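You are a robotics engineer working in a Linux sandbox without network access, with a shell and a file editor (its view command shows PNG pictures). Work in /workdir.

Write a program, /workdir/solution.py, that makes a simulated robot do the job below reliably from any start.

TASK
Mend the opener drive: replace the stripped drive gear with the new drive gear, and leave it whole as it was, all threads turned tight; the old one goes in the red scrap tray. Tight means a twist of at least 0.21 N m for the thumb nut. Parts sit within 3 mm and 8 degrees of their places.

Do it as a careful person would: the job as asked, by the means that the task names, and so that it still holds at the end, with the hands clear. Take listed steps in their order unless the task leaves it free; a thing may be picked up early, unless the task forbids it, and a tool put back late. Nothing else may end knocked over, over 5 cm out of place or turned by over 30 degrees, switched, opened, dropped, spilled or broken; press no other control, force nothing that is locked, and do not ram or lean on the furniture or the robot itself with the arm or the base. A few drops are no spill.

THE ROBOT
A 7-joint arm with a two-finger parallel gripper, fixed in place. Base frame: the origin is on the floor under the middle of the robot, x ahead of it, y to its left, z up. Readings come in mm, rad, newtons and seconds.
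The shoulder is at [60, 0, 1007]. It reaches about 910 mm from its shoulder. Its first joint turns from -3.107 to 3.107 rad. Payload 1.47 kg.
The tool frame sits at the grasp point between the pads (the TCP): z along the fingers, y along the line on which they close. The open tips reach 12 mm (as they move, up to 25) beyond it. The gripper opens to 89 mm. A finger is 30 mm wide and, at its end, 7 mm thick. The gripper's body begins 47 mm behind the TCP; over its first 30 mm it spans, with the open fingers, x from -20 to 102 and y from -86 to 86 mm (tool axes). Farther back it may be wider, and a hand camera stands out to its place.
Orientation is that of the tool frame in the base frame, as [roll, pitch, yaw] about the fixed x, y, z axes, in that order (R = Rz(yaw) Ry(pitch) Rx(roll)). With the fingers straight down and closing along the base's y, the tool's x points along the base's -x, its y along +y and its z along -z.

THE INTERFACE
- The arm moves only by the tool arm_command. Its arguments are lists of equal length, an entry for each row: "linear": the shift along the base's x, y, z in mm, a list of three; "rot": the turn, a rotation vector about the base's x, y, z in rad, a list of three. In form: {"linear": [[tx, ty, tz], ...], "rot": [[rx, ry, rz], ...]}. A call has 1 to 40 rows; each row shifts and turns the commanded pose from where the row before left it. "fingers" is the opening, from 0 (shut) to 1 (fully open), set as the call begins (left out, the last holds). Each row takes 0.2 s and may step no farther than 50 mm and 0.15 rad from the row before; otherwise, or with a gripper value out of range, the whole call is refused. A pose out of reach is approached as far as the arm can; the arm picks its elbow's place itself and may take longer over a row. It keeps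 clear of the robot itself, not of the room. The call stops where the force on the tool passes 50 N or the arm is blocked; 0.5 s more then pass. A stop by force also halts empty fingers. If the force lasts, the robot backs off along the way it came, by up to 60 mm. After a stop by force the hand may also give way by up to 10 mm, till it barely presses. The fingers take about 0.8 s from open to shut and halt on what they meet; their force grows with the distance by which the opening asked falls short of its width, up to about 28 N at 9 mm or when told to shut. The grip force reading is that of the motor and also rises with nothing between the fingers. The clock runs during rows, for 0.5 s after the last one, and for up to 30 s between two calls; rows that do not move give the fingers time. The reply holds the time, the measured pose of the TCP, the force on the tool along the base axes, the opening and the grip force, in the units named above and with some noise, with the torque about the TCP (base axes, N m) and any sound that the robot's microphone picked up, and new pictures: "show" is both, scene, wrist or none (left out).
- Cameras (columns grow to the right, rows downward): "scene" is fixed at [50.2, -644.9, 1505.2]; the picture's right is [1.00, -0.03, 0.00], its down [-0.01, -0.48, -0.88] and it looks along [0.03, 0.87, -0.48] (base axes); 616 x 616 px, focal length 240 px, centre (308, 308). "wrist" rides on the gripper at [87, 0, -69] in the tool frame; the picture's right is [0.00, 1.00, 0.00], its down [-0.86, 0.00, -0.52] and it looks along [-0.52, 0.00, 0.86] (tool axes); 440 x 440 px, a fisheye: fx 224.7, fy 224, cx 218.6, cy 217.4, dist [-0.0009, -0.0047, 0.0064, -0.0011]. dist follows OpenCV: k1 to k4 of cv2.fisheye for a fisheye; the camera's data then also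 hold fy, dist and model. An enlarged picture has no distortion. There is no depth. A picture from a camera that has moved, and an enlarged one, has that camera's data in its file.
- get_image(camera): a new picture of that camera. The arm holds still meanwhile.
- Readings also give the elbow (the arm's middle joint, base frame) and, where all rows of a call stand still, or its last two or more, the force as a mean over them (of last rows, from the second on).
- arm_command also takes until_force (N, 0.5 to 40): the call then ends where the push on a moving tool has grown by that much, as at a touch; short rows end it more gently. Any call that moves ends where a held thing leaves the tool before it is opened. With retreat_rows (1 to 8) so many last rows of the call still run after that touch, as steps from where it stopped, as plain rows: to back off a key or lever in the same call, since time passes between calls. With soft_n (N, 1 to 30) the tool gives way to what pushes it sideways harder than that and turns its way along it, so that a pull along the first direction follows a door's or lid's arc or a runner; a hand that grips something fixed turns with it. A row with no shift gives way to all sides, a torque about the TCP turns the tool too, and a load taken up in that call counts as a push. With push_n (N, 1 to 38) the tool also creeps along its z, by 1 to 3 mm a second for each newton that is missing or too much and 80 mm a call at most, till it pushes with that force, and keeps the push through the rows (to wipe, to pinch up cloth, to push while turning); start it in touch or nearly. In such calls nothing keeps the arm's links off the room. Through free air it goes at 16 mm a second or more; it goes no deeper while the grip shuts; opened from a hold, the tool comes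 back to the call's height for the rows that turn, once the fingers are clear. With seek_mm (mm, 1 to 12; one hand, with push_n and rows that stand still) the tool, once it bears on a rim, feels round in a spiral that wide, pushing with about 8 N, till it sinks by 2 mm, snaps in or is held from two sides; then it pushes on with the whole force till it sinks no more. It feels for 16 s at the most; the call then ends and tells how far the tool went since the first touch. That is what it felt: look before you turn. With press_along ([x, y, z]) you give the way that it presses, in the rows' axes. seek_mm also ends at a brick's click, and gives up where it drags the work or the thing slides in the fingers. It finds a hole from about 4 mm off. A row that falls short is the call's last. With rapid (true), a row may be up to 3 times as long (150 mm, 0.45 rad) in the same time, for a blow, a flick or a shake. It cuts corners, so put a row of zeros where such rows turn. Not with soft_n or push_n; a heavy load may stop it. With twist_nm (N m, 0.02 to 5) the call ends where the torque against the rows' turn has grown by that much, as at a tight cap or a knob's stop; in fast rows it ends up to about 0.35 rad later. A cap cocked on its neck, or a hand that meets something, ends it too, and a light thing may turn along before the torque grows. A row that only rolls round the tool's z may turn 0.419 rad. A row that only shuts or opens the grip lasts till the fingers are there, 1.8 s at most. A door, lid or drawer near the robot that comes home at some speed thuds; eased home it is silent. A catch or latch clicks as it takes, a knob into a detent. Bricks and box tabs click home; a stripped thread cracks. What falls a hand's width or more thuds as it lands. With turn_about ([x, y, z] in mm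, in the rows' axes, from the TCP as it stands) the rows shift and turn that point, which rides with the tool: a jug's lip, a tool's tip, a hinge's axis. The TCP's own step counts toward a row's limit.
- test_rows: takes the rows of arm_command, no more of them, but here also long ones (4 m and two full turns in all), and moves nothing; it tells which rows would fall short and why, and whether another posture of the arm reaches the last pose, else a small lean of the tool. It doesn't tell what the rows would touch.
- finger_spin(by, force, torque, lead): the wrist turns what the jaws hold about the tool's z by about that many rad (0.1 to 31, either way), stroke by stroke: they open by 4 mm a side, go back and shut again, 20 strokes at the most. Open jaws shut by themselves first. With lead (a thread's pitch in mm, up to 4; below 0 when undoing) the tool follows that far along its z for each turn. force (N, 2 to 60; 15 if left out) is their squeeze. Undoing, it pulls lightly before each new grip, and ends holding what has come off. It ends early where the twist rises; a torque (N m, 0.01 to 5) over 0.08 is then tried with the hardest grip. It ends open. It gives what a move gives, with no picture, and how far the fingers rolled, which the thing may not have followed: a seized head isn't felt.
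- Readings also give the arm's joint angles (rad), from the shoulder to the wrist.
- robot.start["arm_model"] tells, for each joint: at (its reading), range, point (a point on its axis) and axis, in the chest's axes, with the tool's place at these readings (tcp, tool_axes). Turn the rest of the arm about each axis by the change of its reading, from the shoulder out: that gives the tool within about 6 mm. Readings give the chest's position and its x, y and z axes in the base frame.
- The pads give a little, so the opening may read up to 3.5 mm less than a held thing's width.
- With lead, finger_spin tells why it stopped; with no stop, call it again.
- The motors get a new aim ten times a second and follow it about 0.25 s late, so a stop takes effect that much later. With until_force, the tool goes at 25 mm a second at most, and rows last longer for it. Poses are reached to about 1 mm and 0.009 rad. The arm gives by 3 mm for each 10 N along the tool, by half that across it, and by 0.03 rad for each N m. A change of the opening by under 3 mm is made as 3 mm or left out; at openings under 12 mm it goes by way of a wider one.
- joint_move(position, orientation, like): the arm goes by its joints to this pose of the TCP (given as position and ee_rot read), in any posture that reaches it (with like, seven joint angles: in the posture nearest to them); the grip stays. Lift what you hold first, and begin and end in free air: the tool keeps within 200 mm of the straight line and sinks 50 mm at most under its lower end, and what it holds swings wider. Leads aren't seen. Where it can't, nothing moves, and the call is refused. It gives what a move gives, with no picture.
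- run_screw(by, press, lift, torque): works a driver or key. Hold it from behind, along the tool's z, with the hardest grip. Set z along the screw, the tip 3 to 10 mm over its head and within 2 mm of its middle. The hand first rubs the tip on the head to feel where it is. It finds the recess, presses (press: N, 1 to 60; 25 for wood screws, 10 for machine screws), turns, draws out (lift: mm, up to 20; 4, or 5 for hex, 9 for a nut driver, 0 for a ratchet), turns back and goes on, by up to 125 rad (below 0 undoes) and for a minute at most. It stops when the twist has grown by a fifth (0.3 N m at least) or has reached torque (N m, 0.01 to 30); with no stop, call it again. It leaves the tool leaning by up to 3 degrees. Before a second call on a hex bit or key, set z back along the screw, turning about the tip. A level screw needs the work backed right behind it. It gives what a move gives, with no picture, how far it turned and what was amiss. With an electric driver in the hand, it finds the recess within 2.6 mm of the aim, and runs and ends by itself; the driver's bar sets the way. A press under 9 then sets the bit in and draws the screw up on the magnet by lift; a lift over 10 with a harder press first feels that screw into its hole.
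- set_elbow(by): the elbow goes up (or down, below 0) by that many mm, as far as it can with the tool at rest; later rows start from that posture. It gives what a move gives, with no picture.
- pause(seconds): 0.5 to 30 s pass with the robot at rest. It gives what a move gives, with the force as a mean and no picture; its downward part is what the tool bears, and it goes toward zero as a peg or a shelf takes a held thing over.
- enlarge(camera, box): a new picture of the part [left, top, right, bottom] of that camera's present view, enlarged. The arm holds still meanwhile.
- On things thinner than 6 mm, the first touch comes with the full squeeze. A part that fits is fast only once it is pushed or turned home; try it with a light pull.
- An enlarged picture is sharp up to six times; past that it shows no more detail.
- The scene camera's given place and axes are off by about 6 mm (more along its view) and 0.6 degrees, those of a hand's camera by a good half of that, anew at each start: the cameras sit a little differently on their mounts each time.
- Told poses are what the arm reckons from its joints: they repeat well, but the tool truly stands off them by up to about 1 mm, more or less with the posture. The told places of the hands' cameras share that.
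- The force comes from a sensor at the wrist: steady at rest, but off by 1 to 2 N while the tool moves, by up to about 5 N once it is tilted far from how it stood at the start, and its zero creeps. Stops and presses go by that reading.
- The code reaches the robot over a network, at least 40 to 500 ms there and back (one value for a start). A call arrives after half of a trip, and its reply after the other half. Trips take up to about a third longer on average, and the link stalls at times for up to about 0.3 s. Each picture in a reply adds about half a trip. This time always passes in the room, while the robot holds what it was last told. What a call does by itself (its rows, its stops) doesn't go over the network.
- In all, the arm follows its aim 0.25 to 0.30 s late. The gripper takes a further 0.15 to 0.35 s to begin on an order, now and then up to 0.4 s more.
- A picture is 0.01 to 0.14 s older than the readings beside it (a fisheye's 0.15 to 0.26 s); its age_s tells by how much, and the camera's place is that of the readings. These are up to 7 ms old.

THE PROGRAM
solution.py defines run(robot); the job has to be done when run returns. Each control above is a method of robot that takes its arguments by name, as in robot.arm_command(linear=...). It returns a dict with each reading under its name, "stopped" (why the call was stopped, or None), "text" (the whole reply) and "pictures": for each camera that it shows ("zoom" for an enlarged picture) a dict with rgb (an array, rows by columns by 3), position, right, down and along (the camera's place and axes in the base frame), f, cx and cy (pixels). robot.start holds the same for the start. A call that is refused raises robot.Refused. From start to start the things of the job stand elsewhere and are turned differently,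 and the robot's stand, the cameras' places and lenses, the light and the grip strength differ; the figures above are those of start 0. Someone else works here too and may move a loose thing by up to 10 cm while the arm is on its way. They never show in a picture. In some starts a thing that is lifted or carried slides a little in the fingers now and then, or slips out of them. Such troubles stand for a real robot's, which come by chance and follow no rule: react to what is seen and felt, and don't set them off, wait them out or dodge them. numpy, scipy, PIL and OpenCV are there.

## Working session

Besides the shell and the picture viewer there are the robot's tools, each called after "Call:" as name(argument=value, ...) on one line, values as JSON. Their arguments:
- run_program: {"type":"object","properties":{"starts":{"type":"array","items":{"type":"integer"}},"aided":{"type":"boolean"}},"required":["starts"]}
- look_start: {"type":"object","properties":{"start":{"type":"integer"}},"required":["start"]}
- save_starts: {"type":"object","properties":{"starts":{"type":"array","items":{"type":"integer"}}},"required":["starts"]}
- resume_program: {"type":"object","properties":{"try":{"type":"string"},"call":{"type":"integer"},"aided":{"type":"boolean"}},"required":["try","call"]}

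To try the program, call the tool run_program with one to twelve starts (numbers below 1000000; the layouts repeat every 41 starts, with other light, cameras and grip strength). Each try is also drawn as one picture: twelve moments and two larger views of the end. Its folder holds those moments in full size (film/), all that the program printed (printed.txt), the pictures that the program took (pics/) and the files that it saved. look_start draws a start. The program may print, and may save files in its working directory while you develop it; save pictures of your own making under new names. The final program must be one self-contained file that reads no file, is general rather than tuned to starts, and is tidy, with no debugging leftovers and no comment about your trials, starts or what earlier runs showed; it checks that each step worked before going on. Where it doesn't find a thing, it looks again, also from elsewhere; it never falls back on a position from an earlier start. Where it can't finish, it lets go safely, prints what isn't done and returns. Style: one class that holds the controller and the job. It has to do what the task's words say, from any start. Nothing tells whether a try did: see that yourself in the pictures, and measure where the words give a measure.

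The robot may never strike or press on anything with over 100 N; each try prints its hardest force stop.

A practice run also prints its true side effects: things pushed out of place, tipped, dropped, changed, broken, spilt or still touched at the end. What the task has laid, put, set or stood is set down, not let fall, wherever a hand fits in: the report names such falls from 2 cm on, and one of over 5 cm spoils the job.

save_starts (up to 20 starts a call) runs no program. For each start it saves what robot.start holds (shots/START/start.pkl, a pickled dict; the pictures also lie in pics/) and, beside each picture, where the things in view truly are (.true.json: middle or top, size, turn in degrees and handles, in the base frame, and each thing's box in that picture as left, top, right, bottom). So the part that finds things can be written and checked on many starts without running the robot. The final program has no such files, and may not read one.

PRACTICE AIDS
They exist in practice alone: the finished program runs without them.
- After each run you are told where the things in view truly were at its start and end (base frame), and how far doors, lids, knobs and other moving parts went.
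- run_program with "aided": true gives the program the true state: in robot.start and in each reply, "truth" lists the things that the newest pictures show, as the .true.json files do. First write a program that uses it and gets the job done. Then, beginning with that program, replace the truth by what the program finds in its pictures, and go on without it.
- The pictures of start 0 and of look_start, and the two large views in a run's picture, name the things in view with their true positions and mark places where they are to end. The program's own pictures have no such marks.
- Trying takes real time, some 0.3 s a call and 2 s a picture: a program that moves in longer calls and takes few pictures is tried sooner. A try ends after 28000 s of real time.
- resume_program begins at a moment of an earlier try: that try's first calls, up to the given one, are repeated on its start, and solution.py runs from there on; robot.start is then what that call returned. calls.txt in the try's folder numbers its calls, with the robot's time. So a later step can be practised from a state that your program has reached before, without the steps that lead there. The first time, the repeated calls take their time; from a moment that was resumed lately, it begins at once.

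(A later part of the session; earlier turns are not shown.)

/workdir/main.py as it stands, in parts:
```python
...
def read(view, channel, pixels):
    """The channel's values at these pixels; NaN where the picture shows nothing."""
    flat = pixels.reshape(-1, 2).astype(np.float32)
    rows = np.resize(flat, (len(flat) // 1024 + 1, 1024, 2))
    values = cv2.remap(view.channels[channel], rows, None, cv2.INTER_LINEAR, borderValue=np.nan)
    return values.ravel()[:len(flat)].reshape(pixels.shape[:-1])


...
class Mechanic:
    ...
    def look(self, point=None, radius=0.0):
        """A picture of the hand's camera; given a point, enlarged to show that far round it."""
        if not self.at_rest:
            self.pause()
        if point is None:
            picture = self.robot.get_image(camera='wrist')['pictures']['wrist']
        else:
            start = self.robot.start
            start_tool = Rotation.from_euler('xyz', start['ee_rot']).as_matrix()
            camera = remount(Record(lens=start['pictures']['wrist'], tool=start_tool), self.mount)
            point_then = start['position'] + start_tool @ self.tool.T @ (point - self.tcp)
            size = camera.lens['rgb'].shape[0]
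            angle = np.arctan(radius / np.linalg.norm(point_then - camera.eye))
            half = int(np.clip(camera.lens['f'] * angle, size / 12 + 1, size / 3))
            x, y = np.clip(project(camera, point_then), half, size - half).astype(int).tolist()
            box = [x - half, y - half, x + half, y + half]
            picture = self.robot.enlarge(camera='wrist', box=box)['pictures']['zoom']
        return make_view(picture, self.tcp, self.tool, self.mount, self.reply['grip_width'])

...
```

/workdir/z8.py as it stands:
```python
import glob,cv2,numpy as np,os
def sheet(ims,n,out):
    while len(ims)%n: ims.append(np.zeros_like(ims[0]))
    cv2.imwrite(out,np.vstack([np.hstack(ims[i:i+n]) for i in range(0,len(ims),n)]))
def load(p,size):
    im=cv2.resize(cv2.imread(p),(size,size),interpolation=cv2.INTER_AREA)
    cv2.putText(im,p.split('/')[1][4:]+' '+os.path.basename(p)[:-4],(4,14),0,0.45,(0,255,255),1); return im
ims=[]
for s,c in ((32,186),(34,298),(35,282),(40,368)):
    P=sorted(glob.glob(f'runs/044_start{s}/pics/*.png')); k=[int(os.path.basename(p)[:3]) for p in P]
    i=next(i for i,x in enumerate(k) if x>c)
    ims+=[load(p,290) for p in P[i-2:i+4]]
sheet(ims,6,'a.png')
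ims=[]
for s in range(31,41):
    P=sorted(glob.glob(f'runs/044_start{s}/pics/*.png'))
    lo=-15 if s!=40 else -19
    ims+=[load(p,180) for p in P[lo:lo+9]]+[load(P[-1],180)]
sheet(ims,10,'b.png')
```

```bash
cd /workdir && cat > z10.py <<'E'
exec(open('z8.py').read().split('ims=[]')[0])
import re,sys
run=sys.argv[1]
ims=[]
for d in sorted(glob.glob(f'runs/{run}_start*')):
    L=[l.split() for l in open(f'{d}/calls.txt') if re.match(r'\d',l)]
    slips=[int(b[0]) for a,b in zip(L,L[1:]) if b[3]=='pause' and float(b[1])-float(a[1])>1.95]
    print(d,slips,[L[c-1][1] for c in slips], 'of', len(L))
    P=sorted(glob.glob(f'{d}/pics/*.png'))[2:]
    shots=[int(a[0]) for a in L if a[3] in ('get_image','enlarge')]
    for c in slips:
        i=next(i for i,x in enumerate(shots) if x>c)
        row=[load(p,290) for p in P[i-2:i+4]]
        for r,x in zip(row,shots[i-2:i+4]): cv2.putText(r,f'{d[-3:]} c{x}',(4,280),0,0.5,(0,255,255),1)
        ims+=row
sheet(ims,6,'a.png')
E
python3 z10.py 065
```

```text
runs/065_start200 [152] ['205.2'] of 239
runs/065_start201 [] [] of 442
runs/065_start202 [141, 208] ['191.1', '293.5'] of 454
runs/065_start203 [] [] of 481
runs/065_start204 [] [] of 453
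runs/065_start205 [255] ['446.7'] of 482
runs/065_start206 [] [] of 476
runs/065_start207 [] [] of 502
runs/065_start208 [] [] of 468
runs/065_start209 [] [] of 477
runs/065_start210 [162, 353] ['240.4', '521.2'] of 480
runs/065_start211 [] [] of 466
```

View /workdir/a.png

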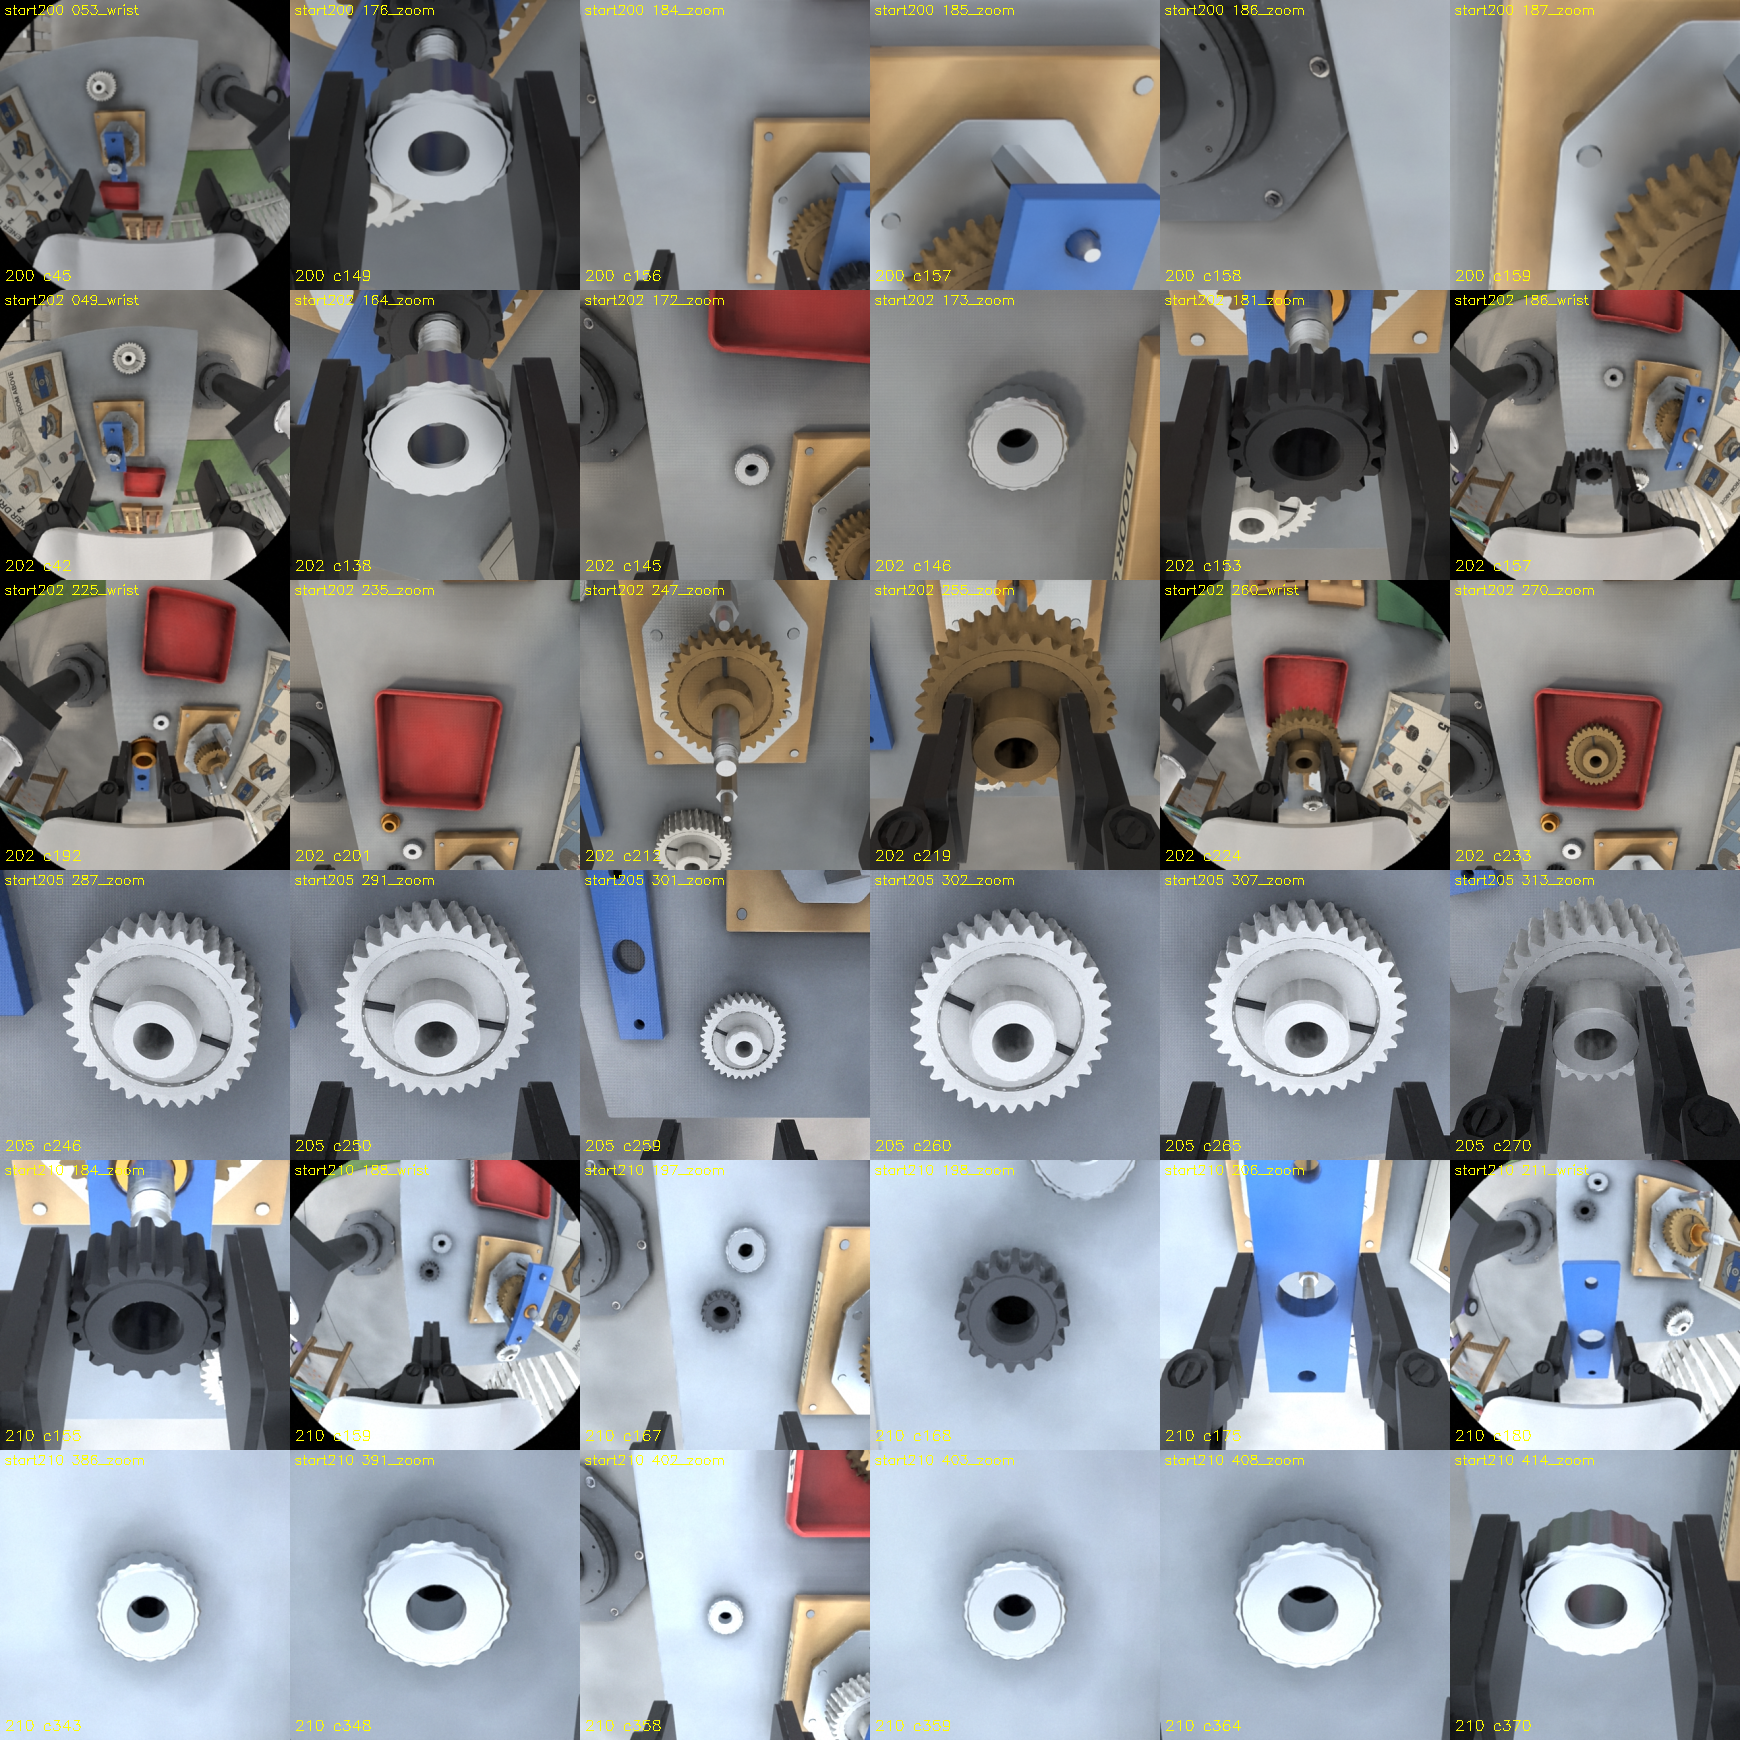

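```bash
cd /workdir && cat z8.py
```

```text
import glob,cv2,numpy as np,os
def sheet(ims,n,out):
    while len(ims)%n: ims.append(np.zeros_like(ims[0]))
    cv2.imwrite(out,np.vstack([np.hstack(ims[i:i+n]) for i in range(0,len(ims),n)]))
def load(p,size):
    im=cv2.resize(cv2.imread(p),(size,size),interpolation=cv2.INTER_AREA)
    cv2.putText(im,p.split('/')[1][4:]+' '+os.path.basename(p)[:-4],(4,14),0,0.45,(0,255,255),1); return im
ims=[]
for s,c in ((32,186),(34,298),(35,282),(40,368)):
    P=sorted(glob.glob(f'runs/044_start{s}/pics/*.png')); k=[int(os.path.basename(p)[:3]) for p in P]
    i=next(i for i,x in enumerate(k) if x>c)
    ims+=[load(p,290) for p in P[i-2:i+4]]
sheet(ims,6,'a.png')
ims=[]
for s in range(31,41):
    P=sorted(glob.glob(f'runs/044_start{s}/pics/*.png'))
    lo=-15 if s!=40 else -19
    ims+=[load(p,180) for p in P[lo:lo+9]]+[load(P[-1],180)]
sheet(ims,10,'b.png')
```

```bash
cd /workdir && cat > z11.py <<'E'
exec(open('z8.py').read().split('ims=[]')[0])
import sys
ims=[]
for s in range(int(sys.argv[2]),int(sys.argv[3])+1):
    P=sorted(glob.glob(f'runs/{sys.argv[1]}_start{s}/pics/*.png'))
    lo=-15 if s!=210 else -18
    ims+=[load(p,165) for p in P[lo-1:lo+9]]+[load(P[-1],165)]
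sheet(ims,11,'b.png')
E
python3 z11.py 065 201 211
```

```text
(no output)
```

View /workdir/b.png

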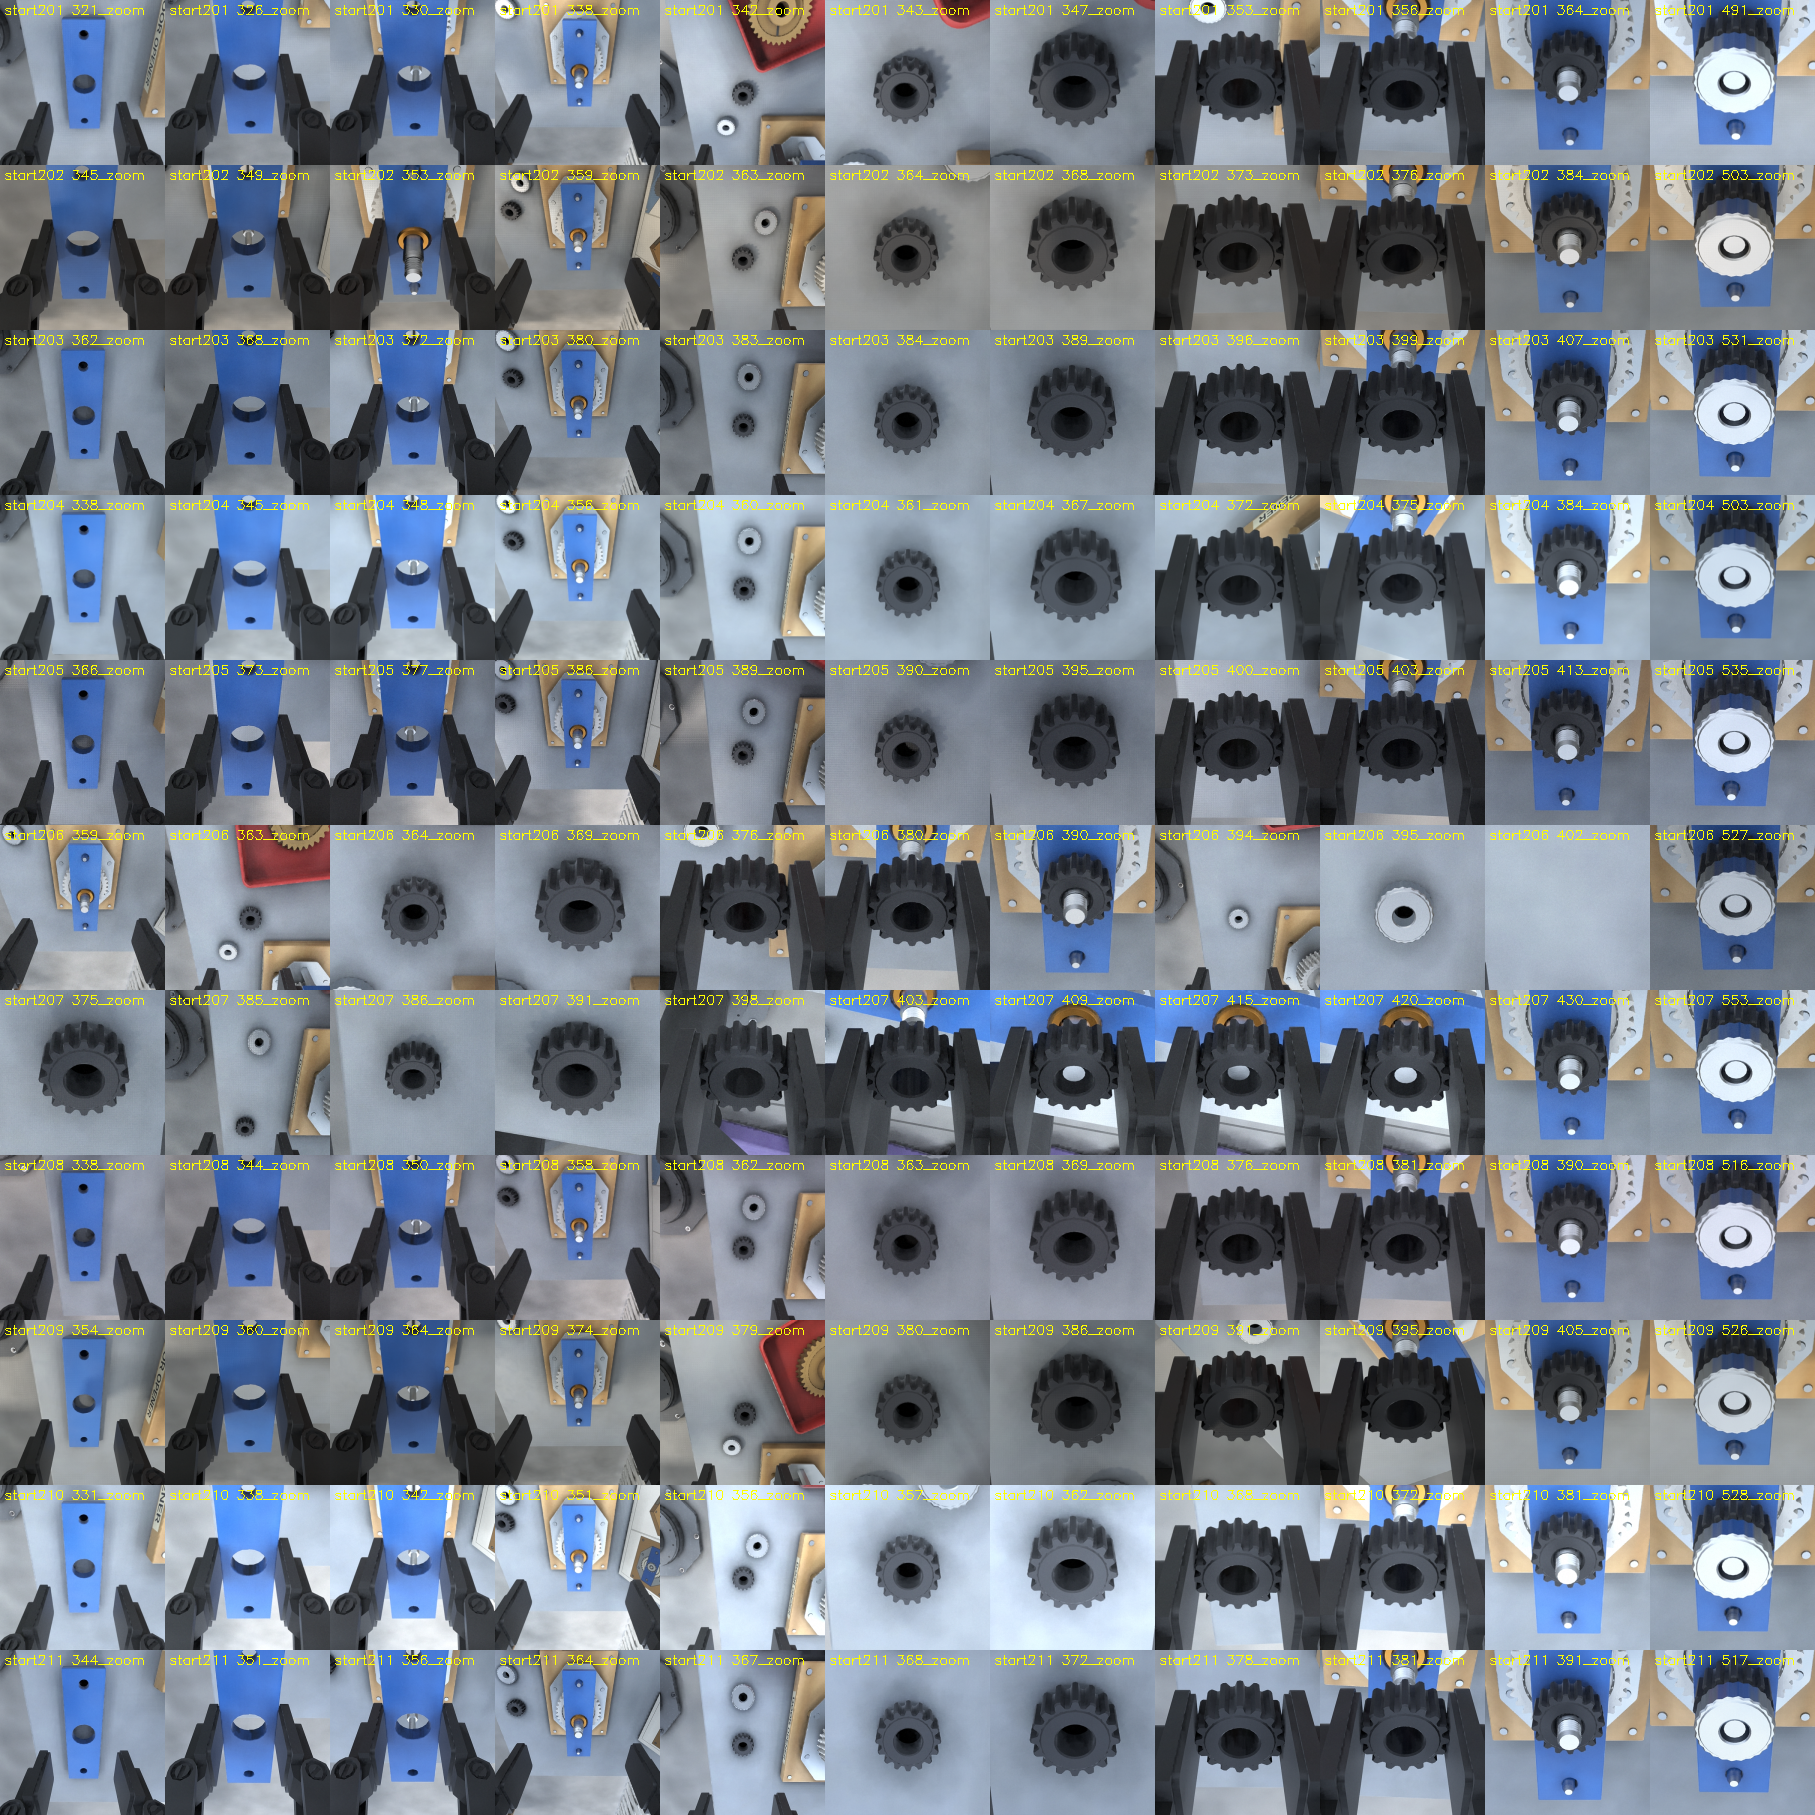

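```bash
cd /workdir && cmp solution.py runs/065_start211/solution.py && echo "same as tried"; grep -n "open(\|pickle\|truth\|imwrite\|print(\|^import\|^from\|^class " solution.py; ls -d runs/*_start20[0-9] runs/*_start21[01] | wc -l
```

```text
same as tried
8:from types import SimpleNamespace as Record
10:import cv2
11:import numpy as np
12:from scipy.spatial.transform import Rotation
563:class Mechanic:
1408:            print(f'Stopped: {trouble}. Not done: {", ".join(step[0] for step in steps)}.')
1410:            print('The drive is mended and the stripped gear is in the scrap tray.')
1414:            print('The hand could not be taken all the way clear.')
12
```

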